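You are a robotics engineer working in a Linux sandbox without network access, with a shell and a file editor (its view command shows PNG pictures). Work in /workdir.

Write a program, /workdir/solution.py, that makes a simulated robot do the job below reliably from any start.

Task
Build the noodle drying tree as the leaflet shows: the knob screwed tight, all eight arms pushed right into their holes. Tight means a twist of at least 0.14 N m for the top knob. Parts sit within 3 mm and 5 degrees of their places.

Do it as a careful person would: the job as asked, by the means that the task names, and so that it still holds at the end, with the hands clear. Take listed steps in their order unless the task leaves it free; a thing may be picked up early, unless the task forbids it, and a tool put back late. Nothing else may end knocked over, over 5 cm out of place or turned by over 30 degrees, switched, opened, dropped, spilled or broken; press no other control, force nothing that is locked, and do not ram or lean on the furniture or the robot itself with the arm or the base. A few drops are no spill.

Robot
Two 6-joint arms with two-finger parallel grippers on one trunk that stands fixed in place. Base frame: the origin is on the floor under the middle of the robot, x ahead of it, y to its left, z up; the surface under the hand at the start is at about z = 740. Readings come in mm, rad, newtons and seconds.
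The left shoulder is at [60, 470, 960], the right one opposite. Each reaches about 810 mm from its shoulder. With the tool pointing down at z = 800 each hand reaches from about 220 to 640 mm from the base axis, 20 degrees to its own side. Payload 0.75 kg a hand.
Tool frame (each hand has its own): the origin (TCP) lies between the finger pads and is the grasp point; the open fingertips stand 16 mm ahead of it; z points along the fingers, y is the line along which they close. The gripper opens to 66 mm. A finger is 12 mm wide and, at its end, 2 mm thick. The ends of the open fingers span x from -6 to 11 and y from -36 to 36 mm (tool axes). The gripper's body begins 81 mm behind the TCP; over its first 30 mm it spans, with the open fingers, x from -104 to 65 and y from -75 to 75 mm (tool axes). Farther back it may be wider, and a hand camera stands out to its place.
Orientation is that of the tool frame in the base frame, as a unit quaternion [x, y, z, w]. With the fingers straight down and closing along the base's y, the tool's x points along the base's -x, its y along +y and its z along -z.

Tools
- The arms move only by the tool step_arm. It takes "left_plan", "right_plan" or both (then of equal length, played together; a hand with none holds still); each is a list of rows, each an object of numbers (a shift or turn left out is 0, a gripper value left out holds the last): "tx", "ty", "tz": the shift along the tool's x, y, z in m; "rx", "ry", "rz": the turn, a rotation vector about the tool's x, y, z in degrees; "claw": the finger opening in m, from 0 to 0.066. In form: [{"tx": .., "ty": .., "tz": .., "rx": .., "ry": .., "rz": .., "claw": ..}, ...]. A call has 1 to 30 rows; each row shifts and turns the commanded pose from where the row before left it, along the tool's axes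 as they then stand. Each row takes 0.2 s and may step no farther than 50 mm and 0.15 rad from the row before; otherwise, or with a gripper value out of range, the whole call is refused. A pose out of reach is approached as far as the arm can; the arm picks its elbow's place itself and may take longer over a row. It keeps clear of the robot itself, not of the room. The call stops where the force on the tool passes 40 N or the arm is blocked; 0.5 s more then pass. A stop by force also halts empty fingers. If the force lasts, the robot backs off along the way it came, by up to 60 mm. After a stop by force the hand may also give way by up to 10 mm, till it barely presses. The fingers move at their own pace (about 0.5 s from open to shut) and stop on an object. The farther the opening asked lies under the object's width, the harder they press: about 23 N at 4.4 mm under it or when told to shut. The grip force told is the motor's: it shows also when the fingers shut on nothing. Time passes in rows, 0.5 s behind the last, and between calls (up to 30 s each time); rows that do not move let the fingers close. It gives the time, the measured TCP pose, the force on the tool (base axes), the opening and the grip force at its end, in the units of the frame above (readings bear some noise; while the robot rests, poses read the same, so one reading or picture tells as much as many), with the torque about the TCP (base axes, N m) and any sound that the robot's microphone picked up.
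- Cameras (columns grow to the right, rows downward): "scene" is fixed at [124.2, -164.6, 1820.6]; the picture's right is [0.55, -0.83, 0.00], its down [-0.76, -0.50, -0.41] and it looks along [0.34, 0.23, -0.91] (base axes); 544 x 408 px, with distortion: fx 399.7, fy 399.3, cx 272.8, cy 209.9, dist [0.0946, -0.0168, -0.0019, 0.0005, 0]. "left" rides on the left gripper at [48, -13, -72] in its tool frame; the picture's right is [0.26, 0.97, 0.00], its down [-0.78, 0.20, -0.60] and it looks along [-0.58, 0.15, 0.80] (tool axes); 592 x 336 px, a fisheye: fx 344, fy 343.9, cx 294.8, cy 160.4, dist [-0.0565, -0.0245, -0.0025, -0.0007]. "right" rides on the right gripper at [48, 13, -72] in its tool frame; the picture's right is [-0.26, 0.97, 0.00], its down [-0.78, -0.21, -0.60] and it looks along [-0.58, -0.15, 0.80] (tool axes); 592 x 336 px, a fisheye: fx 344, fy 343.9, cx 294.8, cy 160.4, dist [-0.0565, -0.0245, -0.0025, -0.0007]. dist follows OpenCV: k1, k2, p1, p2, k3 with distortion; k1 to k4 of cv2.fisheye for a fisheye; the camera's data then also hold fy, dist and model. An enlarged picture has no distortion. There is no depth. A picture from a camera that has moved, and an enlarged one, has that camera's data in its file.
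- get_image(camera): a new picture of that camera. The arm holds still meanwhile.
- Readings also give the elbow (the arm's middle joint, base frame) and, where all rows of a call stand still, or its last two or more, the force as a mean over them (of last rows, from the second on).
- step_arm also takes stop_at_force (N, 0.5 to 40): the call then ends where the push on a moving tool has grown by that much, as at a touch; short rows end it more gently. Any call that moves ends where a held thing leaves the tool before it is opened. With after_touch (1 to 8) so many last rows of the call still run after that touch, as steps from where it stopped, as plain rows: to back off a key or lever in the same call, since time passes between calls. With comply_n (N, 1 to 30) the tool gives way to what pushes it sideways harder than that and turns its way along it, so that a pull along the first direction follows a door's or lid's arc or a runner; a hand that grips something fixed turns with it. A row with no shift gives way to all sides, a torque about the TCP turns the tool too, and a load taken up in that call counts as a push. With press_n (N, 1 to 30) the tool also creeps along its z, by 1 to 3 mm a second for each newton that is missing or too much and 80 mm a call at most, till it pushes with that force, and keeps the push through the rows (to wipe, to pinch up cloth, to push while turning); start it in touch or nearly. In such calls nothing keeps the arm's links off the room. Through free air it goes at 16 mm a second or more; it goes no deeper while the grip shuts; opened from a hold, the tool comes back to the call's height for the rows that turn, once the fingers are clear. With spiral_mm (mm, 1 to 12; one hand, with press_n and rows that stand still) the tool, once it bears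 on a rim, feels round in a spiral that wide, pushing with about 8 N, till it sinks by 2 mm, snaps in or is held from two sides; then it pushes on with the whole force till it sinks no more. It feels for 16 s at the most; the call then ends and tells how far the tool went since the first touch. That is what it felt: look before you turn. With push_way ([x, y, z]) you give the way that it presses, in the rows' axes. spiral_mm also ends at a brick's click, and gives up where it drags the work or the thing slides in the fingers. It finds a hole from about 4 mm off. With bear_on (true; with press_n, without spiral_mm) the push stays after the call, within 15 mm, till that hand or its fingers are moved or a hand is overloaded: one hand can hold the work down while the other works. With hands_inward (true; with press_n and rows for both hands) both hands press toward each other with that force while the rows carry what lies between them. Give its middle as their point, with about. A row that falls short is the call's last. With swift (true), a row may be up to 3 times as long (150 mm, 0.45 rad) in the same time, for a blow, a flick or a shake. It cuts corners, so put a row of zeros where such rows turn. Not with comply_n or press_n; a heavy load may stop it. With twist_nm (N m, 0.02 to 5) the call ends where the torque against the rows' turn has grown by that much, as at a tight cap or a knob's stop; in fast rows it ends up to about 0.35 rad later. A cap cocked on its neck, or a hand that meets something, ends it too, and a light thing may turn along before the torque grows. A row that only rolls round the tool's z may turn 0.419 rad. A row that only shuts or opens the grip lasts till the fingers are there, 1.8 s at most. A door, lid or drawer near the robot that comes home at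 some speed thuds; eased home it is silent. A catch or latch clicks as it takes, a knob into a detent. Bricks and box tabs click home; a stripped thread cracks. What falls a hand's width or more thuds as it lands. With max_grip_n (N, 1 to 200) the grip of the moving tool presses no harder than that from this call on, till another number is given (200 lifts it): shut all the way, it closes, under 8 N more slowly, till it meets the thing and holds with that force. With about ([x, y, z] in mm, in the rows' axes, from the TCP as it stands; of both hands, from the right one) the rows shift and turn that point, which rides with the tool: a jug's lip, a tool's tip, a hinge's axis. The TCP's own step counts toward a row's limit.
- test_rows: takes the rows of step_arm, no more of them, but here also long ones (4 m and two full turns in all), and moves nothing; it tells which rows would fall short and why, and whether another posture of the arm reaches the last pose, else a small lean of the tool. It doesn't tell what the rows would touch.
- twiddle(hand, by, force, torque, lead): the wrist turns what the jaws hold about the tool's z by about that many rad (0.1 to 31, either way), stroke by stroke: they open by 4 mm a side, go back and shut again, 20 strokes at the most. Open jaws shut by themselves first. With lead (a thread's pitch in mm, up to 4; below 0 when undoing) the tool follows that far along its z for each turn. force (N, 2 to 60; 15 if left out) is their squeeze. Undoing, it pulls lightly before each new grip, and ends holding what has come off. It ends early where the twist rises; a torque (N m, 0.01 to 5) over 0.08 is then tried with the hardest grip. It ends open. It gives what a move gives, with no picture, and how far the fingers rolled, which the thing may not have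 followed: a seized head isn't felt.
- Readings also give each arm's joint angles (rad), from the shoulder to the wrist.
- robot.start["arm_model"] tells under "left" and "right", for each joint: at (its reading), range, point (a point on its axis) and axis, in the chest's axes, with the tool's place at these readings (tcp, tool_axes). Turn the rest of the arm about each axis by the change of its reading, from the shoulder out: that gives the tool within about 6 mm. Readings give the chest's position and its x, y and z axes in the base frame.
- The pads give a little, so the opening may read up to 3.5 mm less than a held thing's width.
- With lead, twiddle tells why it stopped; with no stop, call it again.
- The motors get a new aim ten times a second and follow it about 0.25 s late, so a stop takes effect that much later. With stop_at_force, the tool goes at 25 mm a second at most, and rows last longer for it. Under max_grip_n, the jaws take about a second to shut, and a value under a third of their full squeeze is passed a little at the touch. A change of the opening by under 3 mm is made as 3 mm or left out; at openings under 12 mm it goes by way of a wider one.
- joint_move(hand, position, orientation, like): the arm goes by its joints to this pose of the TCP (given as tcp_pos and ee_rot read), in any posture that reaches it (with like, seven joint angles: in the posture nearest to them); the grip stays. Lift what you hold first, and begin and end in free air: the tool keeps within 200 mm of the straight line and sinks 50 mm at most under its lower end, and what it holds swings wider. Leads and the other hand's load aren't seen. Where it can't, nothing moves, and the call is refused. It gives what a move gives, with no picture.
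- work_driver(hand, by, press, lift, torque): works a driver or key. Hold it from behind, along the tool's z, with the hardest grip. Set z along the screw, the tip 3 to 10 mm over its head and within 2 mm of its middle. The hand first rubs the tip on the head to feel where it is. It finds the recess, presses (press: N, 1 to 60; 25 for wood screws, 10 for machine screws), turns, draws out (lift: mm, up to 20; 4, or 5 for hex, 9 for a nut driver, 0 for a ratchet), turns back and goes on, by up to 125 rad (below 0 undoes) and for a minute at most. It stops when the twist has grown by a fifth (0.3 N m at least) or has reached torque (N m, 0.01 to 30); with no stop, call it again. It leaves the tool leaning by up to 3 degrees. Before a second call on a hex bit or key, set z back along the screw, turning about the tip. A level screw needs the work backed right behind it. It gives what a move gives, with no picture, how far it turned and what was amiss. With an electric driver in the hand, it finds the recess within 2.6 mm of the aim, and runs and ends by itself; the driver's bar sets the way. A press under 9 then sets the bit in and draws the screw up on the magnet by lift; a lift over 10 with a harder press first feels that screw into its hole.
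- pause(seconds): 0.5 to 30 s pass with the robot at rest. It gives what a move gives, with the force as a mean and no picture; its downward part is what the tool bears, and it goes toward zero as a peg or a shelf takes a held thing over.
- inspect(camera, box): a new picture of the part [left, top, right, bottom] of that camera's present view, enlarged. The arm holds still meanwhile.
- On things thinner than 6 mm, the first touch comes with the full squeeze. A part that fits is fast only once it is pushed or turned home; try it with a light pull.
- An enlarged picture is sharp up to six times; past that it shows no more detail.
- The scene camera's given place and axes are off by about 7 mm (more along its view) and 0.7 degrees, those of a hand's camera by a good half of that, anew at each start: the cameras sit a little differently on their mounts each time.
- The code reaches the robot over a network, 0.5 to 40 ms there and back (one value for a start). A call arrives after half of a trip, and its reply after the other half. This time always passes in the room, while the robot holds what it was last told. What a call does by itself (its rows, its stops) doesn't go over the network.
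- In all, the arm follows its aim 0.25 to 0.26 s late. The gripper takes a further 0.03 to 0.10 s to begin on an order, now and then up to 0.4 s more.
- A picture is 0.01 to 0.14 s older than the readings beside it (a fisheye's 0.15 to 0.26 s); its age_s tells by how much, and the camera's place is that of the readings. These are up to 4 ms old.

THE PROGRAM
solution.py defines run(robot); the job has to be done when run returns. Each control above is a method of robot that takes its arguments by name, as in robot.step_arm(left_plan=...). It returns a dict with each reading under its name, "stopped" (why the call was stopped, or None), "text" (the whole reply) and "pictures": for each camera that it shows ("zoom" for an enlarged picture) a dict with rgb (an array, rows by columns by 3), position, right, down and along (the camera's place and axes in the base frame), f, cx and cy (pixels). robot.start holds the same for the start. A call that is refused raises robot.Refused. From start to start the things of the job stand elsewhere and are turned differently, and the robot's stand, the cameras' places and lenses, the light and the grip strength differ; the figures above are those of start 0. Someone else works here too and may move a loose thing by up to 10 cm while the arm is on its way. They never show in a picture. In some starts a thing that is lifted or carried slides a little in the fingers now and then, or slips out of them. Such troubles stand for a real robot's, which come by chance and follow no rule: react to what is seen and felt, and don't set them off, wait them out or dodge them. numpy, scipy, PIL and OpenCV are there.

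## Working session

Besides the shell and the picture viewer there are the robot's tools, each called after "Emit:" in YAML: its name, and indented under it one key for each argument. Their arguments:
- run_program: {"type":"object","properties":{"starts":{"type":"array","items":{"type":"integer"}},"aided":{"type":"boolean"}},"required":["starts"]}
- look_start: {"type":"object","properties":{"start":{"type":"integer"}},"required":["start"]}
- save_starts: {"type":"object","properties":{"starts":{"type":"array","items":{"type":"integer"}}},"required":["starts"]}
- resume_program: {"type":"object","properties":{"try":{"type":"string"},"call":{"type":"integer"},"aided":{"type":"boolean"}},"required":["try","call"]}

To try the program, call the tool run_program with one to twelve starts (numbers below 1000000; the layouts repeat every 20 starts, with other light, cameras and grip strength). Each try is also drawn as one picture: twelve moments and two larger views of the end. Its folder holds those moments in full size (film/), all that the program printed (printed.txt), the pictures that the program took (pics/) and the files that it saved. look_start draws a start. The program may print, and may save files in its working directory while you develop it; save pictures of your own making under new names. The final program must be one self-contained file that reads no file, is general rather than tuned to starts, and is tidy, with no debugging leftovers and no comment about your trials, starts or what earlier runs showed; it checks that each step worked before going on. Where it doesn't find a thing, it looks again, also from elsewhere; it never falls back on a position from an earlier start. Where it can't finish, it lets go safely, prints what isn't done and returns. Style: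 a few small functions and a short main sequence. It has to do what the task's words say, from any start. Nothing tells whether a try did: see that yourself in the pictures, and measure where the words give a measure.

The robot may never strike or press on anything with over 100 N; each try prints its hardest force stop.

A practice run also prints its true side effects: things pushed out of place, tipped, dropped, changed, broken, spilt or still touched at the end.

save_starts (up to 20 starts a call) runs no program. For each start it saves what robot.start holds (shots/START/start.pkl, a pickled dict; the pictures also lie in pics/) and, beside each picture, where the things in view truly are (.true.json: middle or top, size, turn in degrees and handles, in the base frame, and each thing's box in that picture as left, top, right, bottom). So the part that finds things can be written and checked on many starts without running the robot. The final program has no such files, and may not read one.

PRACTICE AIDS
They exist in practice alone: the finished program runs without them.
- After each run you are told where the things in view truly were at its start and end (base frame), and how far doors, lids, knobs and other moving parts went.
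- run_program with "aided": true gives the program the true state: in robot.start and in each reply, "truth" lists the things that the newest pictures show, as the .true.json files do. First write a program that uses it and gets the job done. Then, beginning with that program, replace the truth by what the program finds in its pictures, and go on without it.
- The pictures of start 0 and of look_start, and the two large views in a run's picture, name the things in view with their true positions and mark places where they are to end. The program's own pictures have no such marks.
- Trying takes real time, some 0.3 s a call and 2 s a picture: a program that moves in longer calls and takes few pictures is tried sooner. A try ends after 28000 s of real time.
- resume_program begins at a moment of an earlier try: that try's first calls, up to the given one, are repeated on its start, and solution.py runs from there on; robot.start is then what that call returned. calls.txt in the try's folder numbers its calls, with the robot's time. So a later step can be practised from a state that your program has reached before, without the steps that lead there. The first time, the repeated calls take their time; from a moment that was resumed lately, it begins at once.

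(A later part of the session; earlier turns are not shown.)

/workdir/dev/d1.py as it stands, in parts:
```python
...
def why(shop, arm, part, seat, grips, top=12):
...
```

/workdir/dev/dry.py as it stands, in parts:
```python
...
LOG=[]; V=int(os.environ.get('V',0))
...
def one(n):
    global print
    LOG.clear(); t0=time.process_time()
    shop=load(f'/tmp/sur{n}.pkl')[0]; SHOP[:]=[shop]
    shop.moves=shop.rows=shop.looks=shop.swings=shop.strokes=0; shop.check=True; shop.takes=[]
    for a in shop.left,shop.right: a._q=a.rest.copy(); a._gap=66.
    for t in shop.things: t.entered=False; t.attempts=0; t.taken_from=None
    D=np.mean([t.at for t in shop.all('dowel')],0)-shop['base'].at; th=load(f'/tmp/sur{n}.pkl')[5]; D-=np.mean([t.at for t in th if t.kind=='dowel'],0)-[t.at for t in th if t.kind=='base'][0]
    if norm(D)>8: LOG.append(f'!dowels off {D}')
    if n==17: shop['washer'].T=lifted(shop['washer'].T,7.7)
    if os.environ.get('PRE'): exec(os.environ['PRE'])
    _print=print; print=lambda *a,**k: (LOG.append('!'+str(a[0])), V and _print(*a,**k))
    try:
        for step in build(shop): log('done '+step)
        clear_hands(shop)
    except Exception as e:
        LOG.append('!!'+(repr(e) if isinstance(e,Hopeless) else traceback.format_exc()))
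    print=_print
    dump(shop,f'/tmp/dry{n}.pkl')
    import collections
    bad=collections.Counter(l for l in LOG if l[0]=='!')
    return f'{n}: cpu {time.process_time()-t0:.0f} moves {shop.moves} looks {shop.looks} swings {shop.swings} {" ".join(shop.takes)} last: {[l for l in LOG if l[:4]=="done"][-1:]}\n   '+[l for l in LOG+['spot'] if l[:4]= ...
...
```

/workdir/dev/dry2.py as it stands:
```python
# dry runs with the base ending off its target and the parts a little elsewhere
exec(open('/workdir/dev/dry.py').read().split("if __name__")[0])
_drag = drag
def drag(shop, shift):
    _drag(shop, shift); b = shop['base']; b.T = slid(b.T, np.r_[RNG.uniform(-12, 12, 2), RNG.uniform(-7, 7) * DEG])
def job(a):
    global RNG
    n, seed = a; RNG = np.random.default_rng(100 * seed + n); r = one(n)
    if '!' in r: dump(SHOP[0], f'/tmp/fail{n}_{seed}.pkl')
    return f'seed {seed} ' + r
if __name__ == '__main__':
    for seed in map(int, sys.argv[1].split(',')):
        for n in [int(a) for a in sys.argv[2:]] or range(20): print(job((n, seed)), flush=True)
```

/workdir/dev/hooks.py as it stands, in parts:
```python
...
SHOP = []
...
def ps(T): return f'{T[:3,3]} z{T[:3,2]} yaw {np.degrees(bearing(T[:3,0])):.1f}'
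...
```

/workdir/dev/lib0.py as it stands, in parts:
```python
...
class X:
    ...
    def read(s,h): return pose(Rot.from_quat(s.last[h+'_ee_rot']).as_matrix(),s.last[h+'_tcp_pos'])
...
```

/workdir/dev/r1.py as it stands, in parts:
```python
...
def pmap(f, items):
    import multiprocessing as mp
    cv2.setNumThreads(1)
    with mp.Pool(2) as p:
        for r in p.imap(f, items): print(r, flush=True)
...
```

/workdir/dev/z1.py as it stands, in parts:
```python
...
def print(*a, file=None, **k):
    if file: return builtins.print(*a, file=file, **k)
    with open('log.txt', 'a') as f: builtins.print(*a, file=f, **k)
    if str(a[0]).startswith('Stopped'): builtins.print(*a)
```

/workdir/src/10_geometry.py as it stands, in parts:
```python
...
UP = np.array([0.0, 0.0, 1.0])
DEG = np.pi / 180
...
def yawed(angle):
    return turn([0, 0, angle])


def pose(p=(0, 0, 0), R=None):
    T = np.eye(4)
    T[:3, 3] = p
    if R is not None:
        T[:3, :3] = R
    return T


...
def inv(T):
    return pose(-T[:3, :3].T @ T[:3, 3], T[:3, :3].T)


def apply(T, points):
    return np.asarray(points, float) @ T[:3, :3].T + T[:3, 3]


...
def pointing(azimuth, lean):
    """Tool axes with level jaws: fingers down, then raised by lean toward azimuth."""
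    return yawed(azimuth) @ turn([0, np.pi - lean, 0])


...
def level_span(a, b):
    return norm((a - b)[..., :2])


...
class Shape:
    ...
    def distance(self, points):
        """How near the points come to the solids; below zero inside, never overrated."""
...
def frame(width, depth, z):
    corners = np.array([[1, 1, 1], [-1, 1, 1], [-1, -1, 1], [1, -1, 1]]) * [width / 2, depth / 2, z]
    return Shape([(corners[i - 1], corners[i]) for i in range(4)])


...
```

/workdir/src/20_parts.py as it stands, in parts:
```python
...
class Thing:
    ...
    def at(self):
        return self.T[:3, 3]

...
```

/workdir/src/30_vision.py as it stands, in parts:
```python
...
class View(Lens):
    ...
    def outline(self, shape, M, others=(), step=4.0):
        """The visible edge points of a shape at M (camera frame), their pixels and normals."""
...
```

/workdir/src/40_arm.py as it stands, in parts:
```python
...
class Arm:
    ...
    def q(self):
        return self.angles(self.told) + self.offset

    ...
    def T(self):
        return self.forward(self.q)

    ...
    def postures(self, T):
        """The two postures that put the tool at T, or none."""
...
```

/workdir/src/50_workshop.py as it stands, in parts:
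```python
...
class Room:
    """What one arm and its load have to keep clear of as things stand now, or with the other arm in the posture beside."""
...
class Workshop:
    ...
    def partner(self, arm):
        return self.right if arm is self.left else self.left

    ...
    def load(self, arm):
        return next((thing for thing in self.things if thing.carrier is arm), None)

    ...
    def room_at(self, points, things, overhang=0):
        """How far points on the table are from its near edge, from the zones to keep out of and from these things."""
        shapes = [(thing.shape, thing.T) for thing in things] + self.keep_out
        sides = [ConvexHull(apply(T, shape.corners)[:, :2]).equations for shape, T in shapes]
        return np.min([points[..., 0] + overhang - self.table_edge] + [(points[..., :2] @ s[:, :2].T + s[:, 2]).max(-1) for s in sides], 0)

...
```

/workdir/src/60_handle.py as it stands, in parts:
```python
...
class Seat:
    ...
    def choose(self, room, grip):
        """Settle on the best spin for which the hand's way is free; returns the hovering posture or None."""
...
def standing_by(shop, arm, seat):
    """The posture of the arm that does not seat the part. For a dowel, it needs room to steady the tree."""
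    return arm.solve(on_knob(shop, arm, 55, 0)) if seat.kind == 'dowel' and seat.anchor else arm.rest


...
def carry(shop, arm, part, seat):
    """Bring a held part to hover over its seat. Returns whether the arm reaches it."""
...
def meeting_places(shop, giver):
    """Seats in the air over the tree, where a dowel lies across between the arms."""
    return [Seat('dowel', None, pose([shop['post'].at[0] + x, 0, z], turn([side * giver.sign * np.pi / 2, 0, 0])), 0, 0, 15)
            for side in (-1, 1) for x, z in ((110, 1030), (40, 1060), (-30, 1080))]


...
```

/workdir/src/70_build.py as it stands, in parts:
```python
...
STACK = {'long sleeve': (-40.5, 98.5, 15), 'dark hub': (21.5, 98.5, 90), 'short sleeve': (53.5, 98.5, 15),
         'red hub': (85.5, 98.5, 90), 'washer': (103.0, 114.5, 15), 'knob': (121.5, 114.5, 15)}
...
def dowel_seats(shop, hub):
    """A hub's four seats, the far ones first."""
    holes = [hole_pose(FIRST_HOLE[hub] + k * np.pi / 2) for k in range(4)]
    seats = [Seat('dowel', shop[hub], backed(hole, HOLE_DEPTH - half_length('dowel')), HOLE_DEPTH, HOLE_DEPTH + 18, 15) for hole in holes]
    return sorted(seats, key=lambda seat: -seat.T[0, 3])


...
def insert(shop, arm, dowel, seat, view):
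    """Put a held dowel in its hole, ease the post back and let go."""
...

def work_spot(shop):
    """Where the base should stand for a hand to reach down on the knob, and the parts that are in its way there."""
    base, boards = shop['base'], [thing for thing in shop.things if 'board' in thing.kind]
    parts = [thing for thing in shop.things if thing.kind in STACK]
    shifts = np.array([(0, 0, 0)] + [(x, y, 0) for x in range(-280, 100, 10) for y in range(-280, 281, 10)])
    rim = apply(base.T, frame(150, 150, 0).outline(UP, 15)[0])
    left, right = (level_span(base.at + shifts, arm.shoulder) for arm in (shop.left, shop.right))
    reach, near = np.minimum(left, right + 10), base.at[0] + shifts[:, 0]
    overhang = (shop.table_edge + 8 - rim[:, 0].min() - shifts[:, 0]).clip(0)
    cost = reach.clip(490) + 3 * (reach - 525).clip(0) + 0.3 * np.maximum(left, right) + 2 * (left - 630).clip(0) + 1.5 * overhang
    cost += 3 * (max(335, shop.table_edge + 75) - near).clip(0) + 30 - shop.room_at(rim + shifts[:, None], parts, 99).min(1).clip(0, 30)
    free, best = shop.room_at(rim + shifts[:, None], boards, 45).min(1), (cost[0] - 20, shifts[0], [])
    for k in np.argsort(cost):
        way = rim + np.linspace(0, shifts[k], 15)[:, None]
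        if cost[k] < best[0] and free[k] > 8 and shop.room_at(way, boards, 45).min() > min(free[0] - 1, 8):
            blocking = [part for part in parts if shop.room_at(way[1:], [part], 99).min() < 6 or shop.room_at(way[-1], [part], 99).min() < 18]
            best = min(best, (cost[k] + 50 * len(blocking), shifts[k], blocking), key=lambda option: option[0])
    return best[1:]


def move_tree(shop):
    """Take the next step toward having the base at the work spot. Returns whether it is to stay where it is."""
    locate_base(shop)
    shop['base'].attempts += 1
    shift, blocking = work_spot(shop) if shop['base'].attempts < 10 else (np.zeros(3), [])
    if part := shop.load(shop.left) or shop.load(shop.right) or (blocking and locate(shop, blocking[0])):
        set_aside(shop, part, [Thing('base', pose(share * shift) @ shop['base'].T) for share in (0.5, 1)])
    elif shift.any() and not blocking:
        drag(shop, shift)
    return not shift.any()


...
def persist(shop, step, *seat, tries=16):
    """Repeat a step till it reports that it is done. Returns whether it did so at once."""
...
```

```bash
cd /workdir; cat > /tmp/f3.py <<'EOF'
exec(open('/workdir/dev/d1.py').read())
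import inspect
src=open('/workdir/src/70_build.py').read(); a=src.index('def work_spot'); b=src.index('def move_tree'); src=src[a:b]
def job(n):
    shop=load(f'/tmp/sur{n}.pkl')[0]; SHOP[:]=[shop]; out=f'{n}: base {shop["base"].at[:2].round()}'
    for th in (0,18,24,30):
        g=dict(globals()); exec(src.replace('< 18',f'< {th}'),g); s,bl=g['work_spot'](shop); p=shop['base'].at+s
        rim = apply(shop['base'].T, frame(150, 150, 0).outline(UP, 15)[0])+s
        rm=min((shop.room_at(rim,[t],99).min(),t.kind) for t in shop.things if t.kind in STACK)
        out+=f' | {p[:2].round()} L{level_span(p,shop.left.shoulder):.0f} R{level_span(p,shop.right.shoulder):.0f} {rm[0]:.0f} {[t.kind for t in bl]}'
    return out
pmap(job,range(20))
EOF
python3 /tmp/f3.py
```

```text
0: base [563.  56.] | [413.  86.] L522 R659 22 [] | [413.  86.] L522 R659 22 [] | [403.  76.] L523 R645 34 [] | [403.  76.] L523 R645 34 []
1: base [557. 122.] | [377. 122.] L471 R672 33 ['knob'] | [377. 122.] L471 R672 33 ['knob'] | [377. 122.] L471 R672 33 ['knob'] | [377. 122.] L471 R672 33 ['knob']
2: base [471. -38.] | [341. -48.] L589 R507 44 ['red hub', 'dark hub', 'long sleeve', 'washer', 'short sleeve', 'knob'] | [341. -48.] L589 R507 44 ['red hub', 'dark hub', 'long sleeve', 'washer', 'short sleeve', 'knob'] | [341. -48.] L589 R507 44 ['red hub', 'dark hub', 'long sleeve', 'washer', 'short sleeve', 'knob'] | [341. -48.] L589 R507 44 ['red hub', 'dark hub', 'long sleeve', 'washer', 'short sleeve', 'knob']
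3: base [438.  77.] | [338.  67.] L490 R605 50 [] | [338.  67.] L490 R605 50 [] | [338.  67.] L490 R605 50 [] | [338.  67.] L490 R605 50 []
4: base [479.  84.] | [339.  64.] L493 R603 42 [] | [339.  64.] L493 R603 42 [] | [339.  64.] L493 R603 42 [] | [339.  64.] L493 R603 42 []
5: base [491. -72.] | [381. -72.] L630 R512 81 [] | [381. -72.] L630 R512 81 [] | [381. -72.] L630 R512 81 [] | [381. -72.] L630 R512 81 []
6: base [510.  65.] | [380.  95.] L493 R649 49 [] | [380.  95.] L493 R649 49 [] | [380.  95.] L493 R649 49 [] | [380.  95.] L493 R649 49 []
7: base [579.  -8.] | [359. -48.] L598 R517 54 ['red hub', 'dark hub', 'long sleeve', 'washer', 'short sleeve', 'knob'] | [359. -48.] L598 R517 54 ['red hub', 'dark hub', 'long sleeve', 'washer', 'short sleeve', 'knob'] | [359. -48.] L598 R517 54 ['red hub', 'dark hub', 'long sleeve', 'washer', 'short sleeve', 'knob'] | [359. -48.] L598 R517 54 ['red hub', 'dark hub', 'long sleeve', 'washer', 'short sleeve', 'knob']
8: base [496. -93.] | [366. -83.] L632 R493 58 [] | [366. -83.] L632 R493 58 [] | [366. -83.] L632 R493 58 [] | [366. -83.] L632 R493 58 []
9: base [480.  17.] | [340.  67.] L490 R606 -22 ['red hub', 'dark hub', 'long sleeve', 'washer', 'short sleeve', 'knob'] | [340.  67.] L490 R606 -22 ['red hub', 'dark hub', 'long sleeve', 'washer', 'short sleeve', 'knob'] | [340.  67.] L490 R606 -22 ['red hub', 'dark hub', 'long sleeve', 'washer', 'short sleeve', 'knob'] | [340.  67.] L490 R606 -22 ['red hub', 'dark hub', 'long sleeve', 'washer', 'short sleeve', 'knob']
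10: base [451.  21.] | [351.  71.] L493 R615 32 [] | [351.  71.] L493 R615 32 [] | [351.  71.] L493 R615 32 [] | [351.  71.] L493 R615 32 []
11: base [458.   2.] | [338.  32.] L519 R574 33 ['red hub', 'dark hub', 'long sleeve', 'washer', 'short sleeve', 'knob'] | [338.  32.] L519 R574 33 ['red hub', 'dark hub', 'long sleeve', 'washer', 'short sleeve', 'knob'] | [338.  32.] L519 R574 33 ['red hub', 'dark hub', 'long sleeve', 'washer', 'short sleeve', 'knob'] | [338.  32.] L519 R574 33 ['red hub', 'dark hub', 'long sleeve', 'washer', 'short sleeve', 'knob']
12: base [590.  34.] | [370.  54.] L519 R608 52 ['red hub', 'dark hub', 'long sleeve', 'washer', 'short sleeve', 'knob'] | [370.  54.] L519 R608 52 ['red hub', 'dark hub', 'long sleeve', 'washer', 'short sleeve', 'knob'] | [370.  54.] L519 R608 52 ['red hub', 'dark hub', 'long sleeve', 'washer', 'short sleeve', 'knob'] | [370.  54.] L519 R608 52 ['red hub', 'dark hub', 'long sleeve', 'washer', 'short sleeve', 'knob']
13: base [500.  36.] | [370.  46.] L525 R602 18 ['red hub', 'dark hub', 'long sleeve', 'washer', 'short sleeve', 'knob'] | [370.  46.] L525 R602 18 ['red hub', 'dark hub', 'long sleeve', 'washer', 'short sleeve', 'knob'] | [370.  46.] L525 R602 18 ['red hub', 'dark hub', 'long sleeve', 'washer', 'short sleeve', 'knob'] | [370.  46.] L525 R602 18 ['red hub', 'dark hub', 'long sleeve', 'washer', 'short sleeve', 'knob']
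14: base [509.  20.] | [379.  60.] L519 R618 29 [] | [379.  60.] L519 R618 29 [] | [379.  60.] L519 R618 29 [] | [369.  60.] L513 R613 31 []
15: base [426.  33.] | [336.  43.] L509 R583 32 [] | [336.  43.] L509 R583 32 [] | [336.  43.] L509 R583 32 [] | [336.  43.] L509 R583 32 []
16: base [501.  38.] | [391.  58.] L528 R624 11 [] | [401.  58.] L535 R629 20 [] | [411.  58.] L541 R634 27 [] | [391.  58.] L528 R624 11 ['knob']
17: base [518.  74.] | [418.  84.] L526 R660 25 [] | [418.  84.] L526 R660 25 [] | [418.  84.] L526 R660 25 [] | [408.  74.] L527 R646 35 []
18: base [481.  32.] | [371.  52.] L521 R608 42 [] | [371.  52.] L521 R608 42 [] | [371.  52.] L521 R608 42 [] | [371.  52.] L521 R608 42 []
19: base [441. -40.] | [341. -50.] L591 R505 44 [] | [341. -50.] L591 R505 44 [] | [341. -50.] L591 R505 44 [] | [341. -50.] L591 R505 44 []
```

```bash
cd /workdir; cat > /tmp/f2.py <<'EOF'
exec(open('/workdir/dev/d1.py').read())
shop=load('/tmp/fail17_1.pkl'); SHOP[:]=[shop]
part=shop.load(shop.right); shop.things.remove(part)
seat=dowel_seats(shop,'dark hub')[0]
for arm in shop.left, shop.right:
    later=Room(shop,arm,[],standing_by(shop,shop.partner(arm),seat))
    for lean in (-30,30,-45,45,-52,52,-60,60,-68,68,-75,75,90,-90):
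        row=[]
        for h in (0,20,35,50):
            grip = pose([0, 0, h], pointing(0, lean * DEG)) @ pose([-4.5, 0, -7])
            P=seat.postures(arm,grip); row.append(f'{len(P)}/{"ok" if seat.choose(later,grip) is not None else "--"}/{P[0][0] if P else 0:.1f}')
        print(arm.side,lean,row)
EOF
python3 /tmp/f2.py
```

```text
left -30 ['0/--/0.0', '0/--/0.0', '0/--/0.0', '0/--/0.0']
left 30 ['0/--/0.0', '0/--/0.0', '0/--/0.0', '0/--/0.0']
left -45 ['0/--/0.0', '0/--/0.0', '0/--/0.0', '0/--/0.0']
left 45 ['0/--/0.0', '0/--/0.0', '0/--/0.0', '0/--/0.0']
left -52 ['0/--/0.0', '0/--/0.0', '0/--/0.0', '0/--/0.0']
left 52 ['0/--/0.0', '0/--/0.0', '0/--/0.0', '0/--/0.0']
left -60 ['0/--/0.0', '0/--/0.0', '0/--/0.0', '0/--/0.0']
left 60 ['0/--/0.0', '0/--/0.0', '0/--/0.0', '0/--/0.0']
left -68 ['1/ok/2.9', '0/--/0.0', '0/--/0.0', '0/--/0.0']
left 68 ['0/--/0.0', '0/--/0.0', '0/--/0.0', '0/--/0.0']
left -75 ['4/ok/2.3', '2/ok/2.5', '0/--/0.0', '0/--/0.0']
left 75 ['3/ok/1.7', '0/--/0.0', '0/--/0.0', '0/--/0.0']
left 90 ['7/ok/1.3', '5/ok/1.4', '5/ok/1.5', '3/ok/1.7']
left -90 ['7/ok/1.9', '5/ok/2.0', '5/ok/2.0', '4/ok/2.1']
right -30 ['0/--/0.0', '0/--/0.0', '0/--/0.0', '0/--/0.0']
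right 30 ['0/--/0.0', '0/--/0.0', '0/--/0.0', '0/--/0.0']
right -45 ['0/--/0.0', '0/--/0.0', '0/--/0.0', '0/--/0.0']
right 45 ['0/--/0.0', '0/--/0.0', '0/--/0.0', '0/--/0.0']
right -52 ['0/--/0.0', '0/--/0.0', '0/--/0.0', '0/--/0.0']
right 52 ['0/--/0.0', '0/--/0.0', '0/--/0.0', '0/--/0.0']
right -60 ['0/--/0.0', '0/--/0.0', '0/--/0.0', '0/--/0.0']
right 60 ['0/--/0.0', '0/--/0.0', '0/--/0.0', '0/--/0.0']
right -68 ['0/--/0.0', '0/--/0.0', '0/--/0.0', '0/--/0.0']
right 68 ['0/--/0.0', '0/--/0.0', '0/--/0.0', '0/--/0.0']
right -75 ['0/--/0.0', '0/--/0.0', '0/--/0.0', '0/--/0.0']
right 75 ['0/--/0.0', '0/--/0.0', '0/--/0.0', '0/--/0.0']
right 90 ['0/--/0.0', '0/--/0.0', '0/--/0.0', '0/--/0.0']
right -90 ['0/--/0.0', '0/--/0.0', '0/--/0.0', '0/--/0.0']
```

```bash
cd /workdir; cat > /tmp/e5.py <<'EOF'
import sys; sys.path.insert(0,'dev'); from sub import sub
sub('70', '''            blocking = [part for part in parts if shop.room_at(way[1:], [part], 99).min() < 6 or shop.room_at(way[-1], [part], 99).min() < 18]
''', '''            blocking = [part for part in parts if level_gap(part, way[1:].reshape(-1, 3)) < 6 or level_gap(part, way[-1]) < 28]
''')
sub('70', '''def work_spot(shop):''', '''def level_gap(part, points):
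    return part.shape.distance(apply(inv(part.T), points * [1, 1, 0] + part.at * UP))


def work_spot(shop):''')
EOF
python3 /tmp/e5.py; sed -i "s/'< 18'/'< 28'/; s/(0,18,24,30)/(0,28)/" /tmp/f3.py; python3 /tmp/f3.py
cat > /tmp/f2.py <<'EOF'
exec(open('/workdir/dev/d1.py').read())
shop=load('/tmp/fail17_1.pkl'); SHOP[:]=[shop]
giver=shop.right; taker=shop.left; part=shop.load(giver)
print('giver grip', inv(part.place)[:3,3], np.degrees(np.arccos(-inv(part.place)[2,2])))
seat=dowel_seats(shop,'dark hub')[0]
for meeting in meeting_places(shop,giver)[3:]:
    ok=carry(shop,giver,part,meeting); print('meeting', meeting.T[:3,3], meeting.T[:3,2], ok, giver.T[:3,2])
    if ok:
        why(shop,taker,part,seat,((90,-90),(20,35,50),(7,11,13.5)),4)
EOF
python3 /tmp/f2.py
```

```text
0: base [563.  56.] | [413.  86.] L522 R659 22 [] | [403.  76.] L523 R645 34 []
1: base [557. 122.] | [377. 122.] L471 R672 33 ['knob'] | [377. 122.] L471 R672 33 ['knob']
2: base [471. -38.] | [341. -48.] L589 R507 44 [] | [341. -48.] L589 R507 44 []
3: base [438.  77.] | [338.  67.] L490 R605 50 [] | [338.  67.] L490 R605 50 []
4: base [479.  84.] | [339.  64.] L493 R603 42 [] | [339.  64.] L493 R603 42 []
5: base [491. -72.] | [381. -72.] L630 R512 81 [] | [381. -72.] L630 R512 81 []
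6: base [510.  65.] | [380.  95.] L493 R649 49 [] | [380.  95.] L493 R649 49 []
7: base [579.  -8.] | [359. -48.] L598 R517 54 [] | [359. -48.] L598 R517 54 []
8: base [496. -93.] | [366. -83.] L632 R493 58 [] | [366. -83.] L632 R493 58 []
9: base [480.  17.] | [340.  27.] L524 R571 18 [] | [330.  17.] L527 R557 29 []
10: base [451.  21.] | [351.  71.] L493 R615 32 [] | [351.  71.] L493 R615 32 []
11: base [458.   2.] | [338.  32.] L519 R574 33 [] | [338.  32.] L519 R574 33 []
12: base [590.  34.] | [370.  54.] L519 R608 52 [] | [370.  54.] L519 R608 52 []
13: base [500.  36.] | [370.  46.] L525 R602 18 [] | [360.  36.] L527 R588 28 []
14: base [509.  20.] | [379.  60.] L519 R618 29 [] | [379.  60.] L519 R618 29 []
15: base [426.  33.] | [336.  43.] L509 R583 32 [] | [336.  43.] L509 R583 32 []
16: base [501.  38.] | [391.  58.] L528 R624 11 [] | [391.  58.] L528 R624 11 ['knob']
17: base [518.  74.] | [418.  84.] L526 R660 25 [] | [408.  74.] L527 R646 35 []
18: base [481.  32.] | [371.  52.] L521 R608 42 [] | [371.  52.] L521 R608 42 []
19: base [441. -40.] | [341. -50.] L591 R505 44 [] | [341. -50.] L591 R505 44 []
giver grip [-9.59  5.56 -4.39] 89.5564657001653
meeting [ 523.31    0.   1030.  ] [0. 1. 0.] True [ 0.97 -0.01 -0.26]
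left dowel [ 523.31   -0.   1030.  ] options 396 reachable 80
   lean 90 h 50 d 14 az 0 flip 0 clear -22.3 path -22.3 seatings 4 [30.0, 30.0, 30.0, 30.0]
   lean 90 h 50 d 14 az 330 flip 0 clear -22.3 path -23.3 seatings 4 [30.0, 30.0, 30.0, 30.0]
   lean 90 h 35 d 14 az 0 flip 0 clear -23.9 path -24.3 seatings 5 [27.8, 30.0, 30.0, 25.5]
   lean 90 h 50 d 11 az 330 flip 0 clear -24.7 path -23.3 seatings 4 [30.0, 30.0, 30.0, 30.0]
meeting [ 453.31    0.   1060.  ] [0. 1. 0.] True [ 0.97 -0.01 -0.26]
left dowel [ 453.31    0.   1060.  ] options 396 reachable 104
   lean 90 h 50 d 14 az 15 flip 0 clear -17.0 path -13.3 seatings 4 [30.0, 30.0, 30.0, 30.0]
   lean 90 h 50 d 11 az 15 flip 0 clear -17.0 path -14.1 seatings 4 [30.0, 30.0, 30.0, 30.0]
   lean 90 h 50 d 7 az 15 flip 0 clear -18.9 path -15.2 seatings 3 [30.0, 30.0, 30.0]
   lean 90 h 50 d 14 az 0 flip 0 clear -22.3 path -22.3 seatings 4 [30.0, 30.0, 30.0, 30.0]
meeting [ 383.31    0.   1080.  ] [0. 1. 0.] True [ 0.97 -0.01 -0.26]
left dowel [ 383.31    0.   1080.  ] options 396 reachable 124
   lean 90 h 50 d 14 az 15 flip 0 clear -17.0 path -13.3 seatings 4 [30.0, 30.0, 30.0, 30.0]
   lean 90 h 50 d 11 az 15 flip 0 clear -17.0 path -14.1 seatings 4 [30.0, 30.0, 30.0, 30.0]
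   lean 90 h 50 d 7 az 15 flip 0 clear -18.9 path -15.2 seatings 3 [30.0, 30.0, 30.0]
   lean 90 h 50 d 14 az 330 flip 0 clear -22.3 path -21.4 seatings 4 [30.0, 30.0, 30.0, 30.0]
```

```bash
cd /workdir; cat > /tmp/f2.py <<'EOF'
exec(open('/workdir/dev/d1.py').read())
shop=load('/tmp/fail17_1.pkl'); SHOP[:]=[shop]
print(shop.takes)
part=shop.load(shop.right); grip=inv(part.place)
for seat in dowel_seats(shop,'dark hub'):
    print(ps(seat.T), [(a.side,len(seat.postures(a,grip))) for a in (shop.left,shop.right)])
seat=dowel_seats(shop,'dark hub')[0]
for g in (grip, pose([0,0,0],pointing(0,90*DEG))@pose([-4.5,0,-11])):
  for az in (0,5,10):
    G=pose(R=yawed(az*DEG))@g
    print(az, [(round(c,1),q.round(2)) for c,s,q in seat.postures(shop.right,G)])
EOF
python3 /tmp/f2.py
```

```text
['lpo', 'lpo', 'lpo', 'llo', 'lda', 'lsh', 'lre', 'lwa', 'lkn', 'rdo']
[495.29  84.72 884.  ] z[ 1.   -0.02  0.  ] yaw -50.8 [('left', 7), ('right', 0)]
[415.04 168.42 884.  ] z[ 0.02  1.   -0.  ] yaw -50.8 [('left', 11), ('right', 0)]
[411.58   4.46 884.  ] z[-0.02 -1.    0.  ] yaw -50.8 [('left', 7), ('right', 7)]
[331.33  88.17 884.  ] z[-1.    0.02 -0.  ] yaw -50.8 [('left', 11), ('right', 8)]
0 []
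5 []
10 [(np.float64(2.5), array([-0.65,  1.17,  0.66,  1.83, -0.87,  0.02]))]
0 []
5 []
10 []
```

```bash
cd /workdir; cat > /tmp/f4.py <<'EOF'
exec(open('/workdir/dev/d1.py').read())
shop=load('/tmp/fail17_1.pkl'); SHOP[:]=[shop]
seat=dowel_seats(shop,'dark hub')[0]
try: print(persist(shop,mount,seat))
except Hopeless as e: print(e)
print(shop.takes); print('\n'.join(LOG))
EOF
python3 /tmp/f4.py > /tmp/o4.txt 2>&1 &
STOP=1 python3 dev/dry2.py 1,3,4 16; wait; cat /tmp/o4.txt
```

```text
seed 1 16: cpu 53 moves 415 looks 186 swings 188 lpo lkn llo lda lsh lre lwa lkn rdo rdo ldo rdo rdo rdo ldo rdo rdo ldo (35/0/0.4) rdo (35/-0/0.3) last: ['done last check of the arms']
   spot [501.14  38.31 756.  ] -> [391.14  58.31 756.  ] L 528 R 624 ['knob']
seed 3 16: cpu 56 moves 435 looks 190 swings 196 lpo lkn llo lda lsh lre lwa lkn rdo rdo ldo rdo rdo rdo ldo rdo rdo ldo (35/0/0.4) rdo (35/-0/0.3) last: ['done last check of the arms']
   spot [501.14  38.31 756.  ] -> [391.14  58.31 756.  ] L 528 R 624 ['knob']
seed 4 16: cpu 51 moves 410 looks 185 swings 187 lpo lkn llo lda lsh lre lwa lkn rdo rdo ldo rdo rdo rdo rdo rdo ldo (35/0/0.4) rdo (35/-0/0.3) last: ['done last check of the arms']
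   spot [501.14  38.31 756.  ] -> [391.14  58.31 756.  ] L 528 R 624 ['knob']
Trying again: the dowel cannot change hands.
Trying again: the dowel cannot change hands.
Trying again: the dowel cannot change hands.
Trying again: the dowel cannot change hands.
Trying again: the dowel cannot change hands.
False
['lpo', 'lpo', 'lpo', 'llo', 'lda', 'lsh', 'lre', 'lwa', 'lkn', 'rdo', 'rdo', 'rdo']
!  at mount>seat_part>hand_over
!  at mount>seat_part>hand_over
take dowel right lean 90 h -4 open 25.0 cpu 25
!  at mount>seat_part>hand_over
!  at mount>seat_part>hand_over
!  at mount>seat_part>hand_over
take dowel right lean 90 h -4 open 25.0 cpu 59
```

```bash
cd /workdir; grep -H "turn_to_stop" runs/09[5-9]_*/moves.txt | cut -c1-210
```

```text
runs/096_start40/moves.txt:1417 r insert>turn_to_stop>glide len 5.0 miss [-2.4  1.4 -0.2] 0.5 dq [-0.21 -0.01  0.15 -0.34 -0.16  0.53] F [10.7 15.6  0.6] gap 7.7
runs/096_start42/moves.txt:1350 r insert>turn_to_stop>glide len 5.0 miss [-1.4  2.2 -0.7] 0.4 dq [-0.24  0.24 -0.19 -0.   -0.11  0.11] F [ 1.3 15.1 -1. ] gap 7.8
runs/096_start45/moves.txt:1304 r insert>turn_to_stop>glide len 5.0 miss [-1.   2.4 -0.9] 0.3 dq [-0.31  0.37 -0.29  0.03 -0.   -0.07] F [ 6.8 12.1 -1.4] gap 7.8
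runs/096_start47/moves.txt:1396 r insert>turn_to_stop>glide len 5.0 miss [-0.8  2.1  0.8] 0.3 dq [-0.39  0.15 -0.15 -0.65 -0.13  0.34] F [ 6.7 10.3 -7.6] gap 7.8
runs/096_start47/moves.txt:1482 r insert>turn_to_stop>glide len 5.0 miss [ 1.1 -1.2 -2.3] 0.5 dq [ 0.05  0.34 -0.33  0.38  0.27 -0.04] F [-20.9 -17.3  -4.3] gap 5.3
runs/096_start48/moves.txt:1302 r insert>turn_to_stop>glide len 5.0 miss [-1.5  0.2  0.1] 0.3 dq [-0.21 -0.03 -0.03  0.15  0.25 -0.11] F [-2.7 -1.2 -3.2] gap 7.8
runs/096_start49/moves.txt:1444 r insert>turn_to_stop>glide len 5.0 miss [-0.1  0.5  1.2] 0.2 dq [-0.05 -0.04 -0.2  -0.26  0.02  0.5 ] F [ 1.8 14.3 -7. ] gap 4.7
runs/096_start49/moves.txt:1519 l insert>turn_to_stop>glide len 5.0 miss [ 0.9 -0.7 -0.5] 0.3 dq [-0.    0.13 -0.09  0.07 -0.19  0.2 ] F [ 17.7 -10.6  -0.2] gap 5.5
runs/096_start49/moves.txt:1576 r insert>turn_to_stop>glide len 5.0 miss [-0.1 -1.1 -2.8] 0.4 dq [0.06 0.2  0.08 0.12 0.16 0.07] F [-16.6 -13.5  -2.1] gap 5.4
runs/096_start50/moves.txt:1347 r insert>turn_to_stop>glide len 5.0 miss [-0.1  0.5  0.5] 0.5 dq [ 0.01 -0.1  -0.2   0.17  0.57  0.26] F [ 2.5 13.4 -5.4] gap 7.6
runs/096_start50/moves.txt:1424 l insert>turn_to_stop>glide len 5.0 miss [ 1.7  0.3 -1.5] 0.2 dq [-0.09  0.36 -0.22 -0.16 -0.06  0.06] F [12.  -7.4 -1.1] gap 5.3
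runs/096_start53/moves.txt:1262 r insert>turn_to_stop>glide len 5.0 miss [ 0.6  1.4 -0.1] 0.1 dq [ 0.07  0.19 -0.45 -0.08 -0.21  0.29] F [ 3.9 19.  -6.4] gap 7.6
runs/096_start54/moves.txt:1286 r insert>turn_to_stop>glide len 5.0 miss [0.3 2.2 0.2] 0.4 dq [-0.1   0.38 -0.64  0.07  0.2   0.21] F [ 8.2 16.4  1.5] gap 7.8
runs/098_start61/moves.txt:1386 r insert>turn_to_stop>glide len 5.0 miss [-0.5  0.6 -0.5] 0.3 dq [-0.08  0.12 -0.13  0.03  0.06  0.15] F [ 8.9 14.5  1.5] gap 7.7
runs/098_start61/moves.txt:1514 r insert>turn_to_stop>glide len 5.0 miss [ 0.3 -0.2  0.3] 0.1 dq [ 0.04 -0.03  0.11  0.2   0.05 -0.14] F [ 5.1 19.4 -8.3] gap 7.7
runs/098_start63/moves.txt:1204 l insert>turn_to_stop>glide len 5.0 miss [ 1.   2.6 -0.2] 1.0 dq [-0.26 -0.1  -0.01  0.58  0.29  0.14] F [-2.  11.7  1.6] gap 7.7
runs/098_start63/moves.txt:1292 r insert>turn_to_stop>glide len 5.0 miss [-2.3  2.9  0.4] 0.5 dq [-0.25  0.31 -0.61 -0.47  0.26  0.51] F [ 1.8 15.1  0.8] gap 7.7
runs/098_start69/moves.txt:1283 r insert>turn_to_stop>glide len 5.0 miss [-2.6  1.4 -0.3] 0.3 dq [-0.4   0.03  0.02  0.17  0.01 -0.24] F [-0.2  3.3  0.3] gap 7.8
runs/098_start69/moves.txt:1376 r insert>turn_to_stop>glide len 5.0 miss [-0.4  0.6  0.5] 0.5 dq [ 0.08 -0.05  0.14  0.82 -0.16 -0.44] F [ 2.1 13.9 -4.8] gap 7.8
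runs/098_start69/moves.txt:1423 l insert>turn_to_stop>glide len 5.0 miss [1.1 1.8 0.1] 0.5 dq [-0.23 -0.25  0.32  0.01 -0.16  0.3 ] F [-1.8 13.5 -2.2] gap 6.2
runs/098_start71/moves.txt:1260 r insert>turn_to_stop>glide len 5.0 miss [-2.2  0.6 -0.6] 0.6 dq [-0.18  0.08 -0.11 -0.4   0.35  0.57] F [ 4.  11.   0.4] gap 7.8
runs/098_start71/moves.txt:1340 r insert>turn_to_stop>glide len 5.0 miss [-0.3  0.7  0.4] 0.1 dq [-0.05  0.08 -0.18 -0.02  0.06  0.21] F [ 3.2 15.7 -5.1] gap 7.8
runs/098_start72/moves.txt:1251 r insert>turn_to_stop>glide len 5.0 miss [-2.5  1.7 -0.2] 0.6 dq [-0.32 -0.05  0.18 -0.11 -0.31  0.36] F [-8.6 -7.6  2.4] gap 7.7
runs/098_start72/moves.txt:1331 r insert>turn_to_stop>glide len 5.0 miss [-0.3  0.2  0.4] 0.2 dq [-0.01 -0.07 -0.05 -0.18 -0.11  0.36] F [ 3.3 16.5 -4.8] gap 7.7
runs/098_start72/moves.txt:1415 l insert>turn_to_stop>glide len 5.0 miss [-0.4 -0.5  1. ] 0.5 dq [ 0.05  0.08 -0.32  0.04  0.19  0.69] F [10.5 -9.9 -2.8] gap 5.4
runs/098_start75/moves.txt:1273 l insert>turn_to_stop>glide len 5.0 miss [ 2.4  0.5 -0.3] 0.0 dq [-0.24  0.33 -0.42 -0.08  0.22 -0.09] F [11.7 -3.6 -0.4] gap 8.0
runs/098_start75/moves.txt:1359 r insert>turn_to_stop>glide len 5.0 miss [0.1 1.9 0.6] 0.3 dq [-0.01  0.22 -0.47  0.44  0.04 -0.32] F [ 4.1 12.6 -6.9] gap 8.0
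runs/098_start76/moves.txt:1295 l insert>turn_to_stop>glide len 5.0 miss [2.8 1.  0.2] 0.5 dq [-0.22  0.05 -0.22 -0.16 -0.22  0.1 ] F [14.  -2.7  0.7] gap 7.8
runs/098_start76/moves.txt:1384 r insert>turn_to_stop>glide len 5.0 miss [-1.6  2.6 -0.9] 0.4 dq [-0.21  0.41 -0.36  0.21 -0.23 -0.09] F [ 6.5 11.4 -6.5] gap 7.8
runs/098_start76/moves.txt:1459 r insert>turn_to_stop>glide len 5.0 miss [-0.9  0.2  0. ] 0.5 dq [-0.14 -0.11  0.12  0.22 -0.04  0.31] F [-17.1 -13.5  -3. ] gap 7.8
runs/098_start76/moves.txt:1519 l insert>turn_to_stop>glide len 5.0 miss [ 0.4 -1.3  0.3] 0.7 dq [ 0.1  -0.14  0.25  0.14 -0.51  0.57] F [ 24.7 -11.4  -0.8] gap 7.4
runs/098_start77/moves.txt:1339 r insert>turn_to_stop>glide len 5.0 miss [-1.4 -0.6 -0.4] 0.2 dq [-0.04 -0.15  0.29 -0.11  0.05  0.11] F [ 7.5 11.4 -0.9] gap 7.7
runs/098_start77/moves.txt:1426 r insert>turn_to_stop>glide len 5.0 miss [ 0.2  1.  -0.3] 0.3 dq [ 0.04  0.22 -0.24  0.29  0.07 -0.01] F [ 4.4 22.9 -7.1] gap 7.7
runs/098_start78/moves.txt:1237 l insert>turn_to_stop>glide len 5.0 miss [ 2.1  1.3 -1.2] 0.2 dq [-0.24  0.26 -0.19 -0.19 -0.03 -0.18] F [12.7 -4.2 -1.5] gap 5.2
runs/098_start78/moves.txt:1462 r insert>turn_to_stop>glide len 5.0 miss [-1.8  1.7 -0.8] 0.4 dq [-0.36  0.19 -0.23  0.86 -0.06 -0.67] F [ 6.7 17.1 -3. ] gap 7.8
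runs/098_start78/moves.txt:1509 l insert>turn_to_stop>glide len 5.0 miss [-0.1  0.2 -1. ] 0.4 dq [ 0.05  0.15 -0.02 -0.1   0.12  0.46] F [-2.8 15.2 -2.2] gap 7.6
runs/098_start78/moves.txt:1571 l insert>turn_to_stop>glide len 5.0 miss [ 2.   0.7 -1. ] 0.7 dq [-0.15  0.37 -0.4  -0.44  0.24  0.76] F [10.5 -3.4 -1. ] gap 7.8
runs/098_start78/moves.txt:1628 r insert>turn_to_stop>glide len 5.0 miss [-1.2  0.  -0.8] 0.7 dq [-0.02 -0.    0.19 -0.19  0.06  0.81] F [-17.7 -13.1  -3.1] gap 7.8
runs/098_start78/moves.txt:1695 l insert>turn_to_stop>glide len 5.0 miss [ 0.5 -1.7 -0.5] 0.7 dq [ 0.15 -0.13  0.34  0.13 -0.74  0.37] F [ 21.9 -10.5   0.5] gap 7.3
runs/098_start78/moves.txt:1787 l insert>turn_to_stop>glide len 5.0 miss [ 0.2 -0.3 -1.5] 0.7 dq [-0.03  0.48 -0.51  0.09  0.44  0.43] F [-2.2 15.9 -0.9] gap 7.6
runs/098_start79/moves.txt:1301 r insert>turn_to_stop>glide len 5.0 miss [-0.7 -0.4 -0.1] 0.2 dq [-0.08  0.02  0.13  0.09  0.19  0.  ] F [ 2.7 19.4 -6.7] gap 7.7
runs/098_start79/moves.txt:1383 r insert>turn_to_stop>glide len 5.0 miss [-1.7  1.8 -0.3] 0.5 dq [-0.34  0.15 -0.1   0.17 -0.02  0.09] F [ 2.6 15.1  0.3] gap 7.7
runs/099_start122/moves.txt:1213 r insert>turn_to_stop>glide len 5.0 miss [ 0.6 -1.   0. ] 0.2 dq [ 0.07 -0.24  0.37 -0.07 -0.15 -0.25] F [ 3.4 20.2 -7.7] gap 7.7
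runs/099_start122/moves.txt:1296 r insert>turn_to_stop>glide len 5.0 miss [-1.6  2.5 -0.1] 0.5 dq [-0.23  0.12 -0.16 -0.09 -0.26  0.14] F [ 2.  14.2  0. ] gap 7.7
runs/099_start124/moves.txt:1289 r insert>turn_to_stop>glide len 5.0 miss [-1.   0.1  0.3] 0.5 dq [-0.12  0.23 -0.5   0.07  0.75  0.01] F [ -8.9 -14.   -2.9] gap 7.7
runs/099_start124/moves.txt:1378 r insert>turn_to_stop>glide len 5.0 miss [-0.4  0.8 -0.3] 0.2 dq [-0.09  0.19 -0.22 -0.11  0.12  0.24] F [ 3.5 15.3 -6.6] gap 7.7
runs/099_start125/moves.txt:1292 r insert>turn_to_stop>glide len 5.0 miss [2.4 1.3 0.2] 0.2 dq [ 0.24  0.34 -0.77  0.05  0.13  0.29] F [ 6.7 21.1 -7.7] gap 7.6
runs/099_start125/moves.txt:1387 r insert>turn_to_stop>glide len 5.0 miss [-1.9  1.8 -1. ] 0.6 dq [-0.26  0.16  0.11 -0.53 -0.23  0.83] F [ 5.4 10.4 -0.3] gap 7.6
runs/099_start126/moves.txt:1264 r insert>turn_to_stop>glide len 5.0 miss [-2.3  1.1 -0.4] 0.4 dq [-0.31 -0.11  0.24  0.15 -0.19  0.13] F [-15.1 -18.6  -5.2] gap 7.7
runs/099_start126/moves.txt:1349 r insert>turn_to_stop>glide len 5.0 miss [-0.6  1.5 -0.8] 0.4 dq [-0.03  0.22 -0.31  0.05  0.25  0.28] F [ 5.9 17.5 -6.8] gap 7.7
runs/099_start127/moves.txt:1366 l insert>turn_to_stop>glide len 5.0 miss [1.6 1.1 0.1] 0.4 dq [-0.27 -0.    0.03  0.17  0.02  0.07] F [12.4 -8.7 -1.1] gap 7.7
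runs/099_start127/moves.txt:1447 r insert>turn_to_stop>glide len 5.0 miss [-0.8  2.8 -0.3] 0.2 dq [-0.39  0.29 -0.23  0.24 -0.35 -0.39] F [ 6.3 11.8  0.4] gap 7.7
runs/099_start128/moves.txt:1355 r insert>turn_to_stop>glide len 5.0 miss [0.1 0.2 0.2] 0.3 dq [-0.08 -0.02 -0.03  0.17 -0.08  0.11] F [-8.  -5.2 -1.6] gap 7.7
runs/099_start128/moves.txt:1436 r insert>turn_to_stop>glide len 5.0 miss [-0.4  0.3  0.5] 0.3 dq [-0.06 -0.22 -0.02 -0.26  0.32  0.3 ] F [ 3.2 12.4 -7.8] gap 7.7
runs/099_start130/moves.txt:1300 r insert>turn_to_stop>glide len 5.0 miss [-2.9  0.1 -0.3] 0.5 dq [-0.2  -0.26  0.51 -0.24 -0.17  0.53] F [-10.7  -7.7  -1.9] gap 7.8
runs/099_start130/moves.txt:1386 r insert>turn_to_stop>glide len 5.0 miss [-0.4  0.5  0.4] 0.5 dq [ 0.08  0.02 -0.02  0.76 -0.07 -0.28] F [ 2.7 13.4 -5.4] gap 7.8
runs/099_start133/moves.txt:1292 r insert>turn_to_stop>glide len 5.0 miss [-3.   1.1 -0.8] 0.5 dq [-0.35 -0.04  0.21 -0.04 -0.19  0.19] F [ 5.6 13.7 -0.3] gap 7.7
runs/099_start133/moves.txt:1387 r insert>turn_to_stop>glide len 5.0 miss [-2.6 -0.2 -0.6] 0.7 dq [-0.17 -0.07  0.24  0.14 -0.1   0.65] F [-11.   -4.6   3.3] gap 7.7
runs/099_start134/moves.txt:1295 l insert>turn_to_stop>glide len 5.0 miss [ 1.7  0.7 -0.3] 0.4 dq [-0.17  0.28 -0.48 -0.52  0.32  0.57] F [10.9 -2.9 -2.4] gap 7.6
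runs/099_start134/moves.txt:1341 l insert>turn_to_stop>glide len 5.0 miss [1.8 1.  0.2] 0.5 dq [-0.17  0.07 -0.18 -0.43  0.16  0.57] F [ 7.9 -5.2 -1.7] gap 8.0
runs/099_start134/moves.txt:1423 r insert>turn_to_stop>glide len 5.0 miss [-0.6  2.2 -0.5] 0.5 dq [-0.11  0.32 -0.31 -0.33 -0.01  0.57] F [ 9.2 14.1 -0.4] gap 8.0
runs/099_start134/moves.txt:1500 r insert>turn_to_stop>glide len 5.0 miss [-0.6 -0.6 -0.3] 0.3 dq [-0.02  0.07 -0.15  0.19  0.33 -0.11] F [-26.2 -15.5  -4.1] gap 8.0
runs/099_start136/moves.txt:1262 l insert>turn_to_stop>glide len 5.0 miss [2.3 0.4 0.5] 0.3 dq [-0.11  0.14 -0.37 -0.28  0.03  0.19] F [14.1 -5.  -1.8] gap 7.8
runs/099_start136/moves.txt:1348 r insert>turn_to_stop>glide len 5.0 miss [-0.7  1.9 -0.6] 0.3 dq [-0.12  0.29 -0.33  0.2   0.01  0.07] F [ 5.2 11.9 -6.8] gap 7.8
runs/099_start138/moves.txt:1231 l insert>turn_to_stop>glide len 5.0 miss [ 1.8  1.3 -1.2] 0.2 dq [-0.34  0.26 -0.04  0.16  0.01 -0.42] F [12.3 -2.2  0.7] gap 7.8
runs/099_start138/moves.txt:1315 r insert>turn_to_stop>glide len 5.0 miss [-2.   1.3 -0.8] 0.5 dq [-0.2   0.15 -0.06 -0.34  0.08  0.58] F [ 7.5 14.3 -1.4] gap 7.8
```

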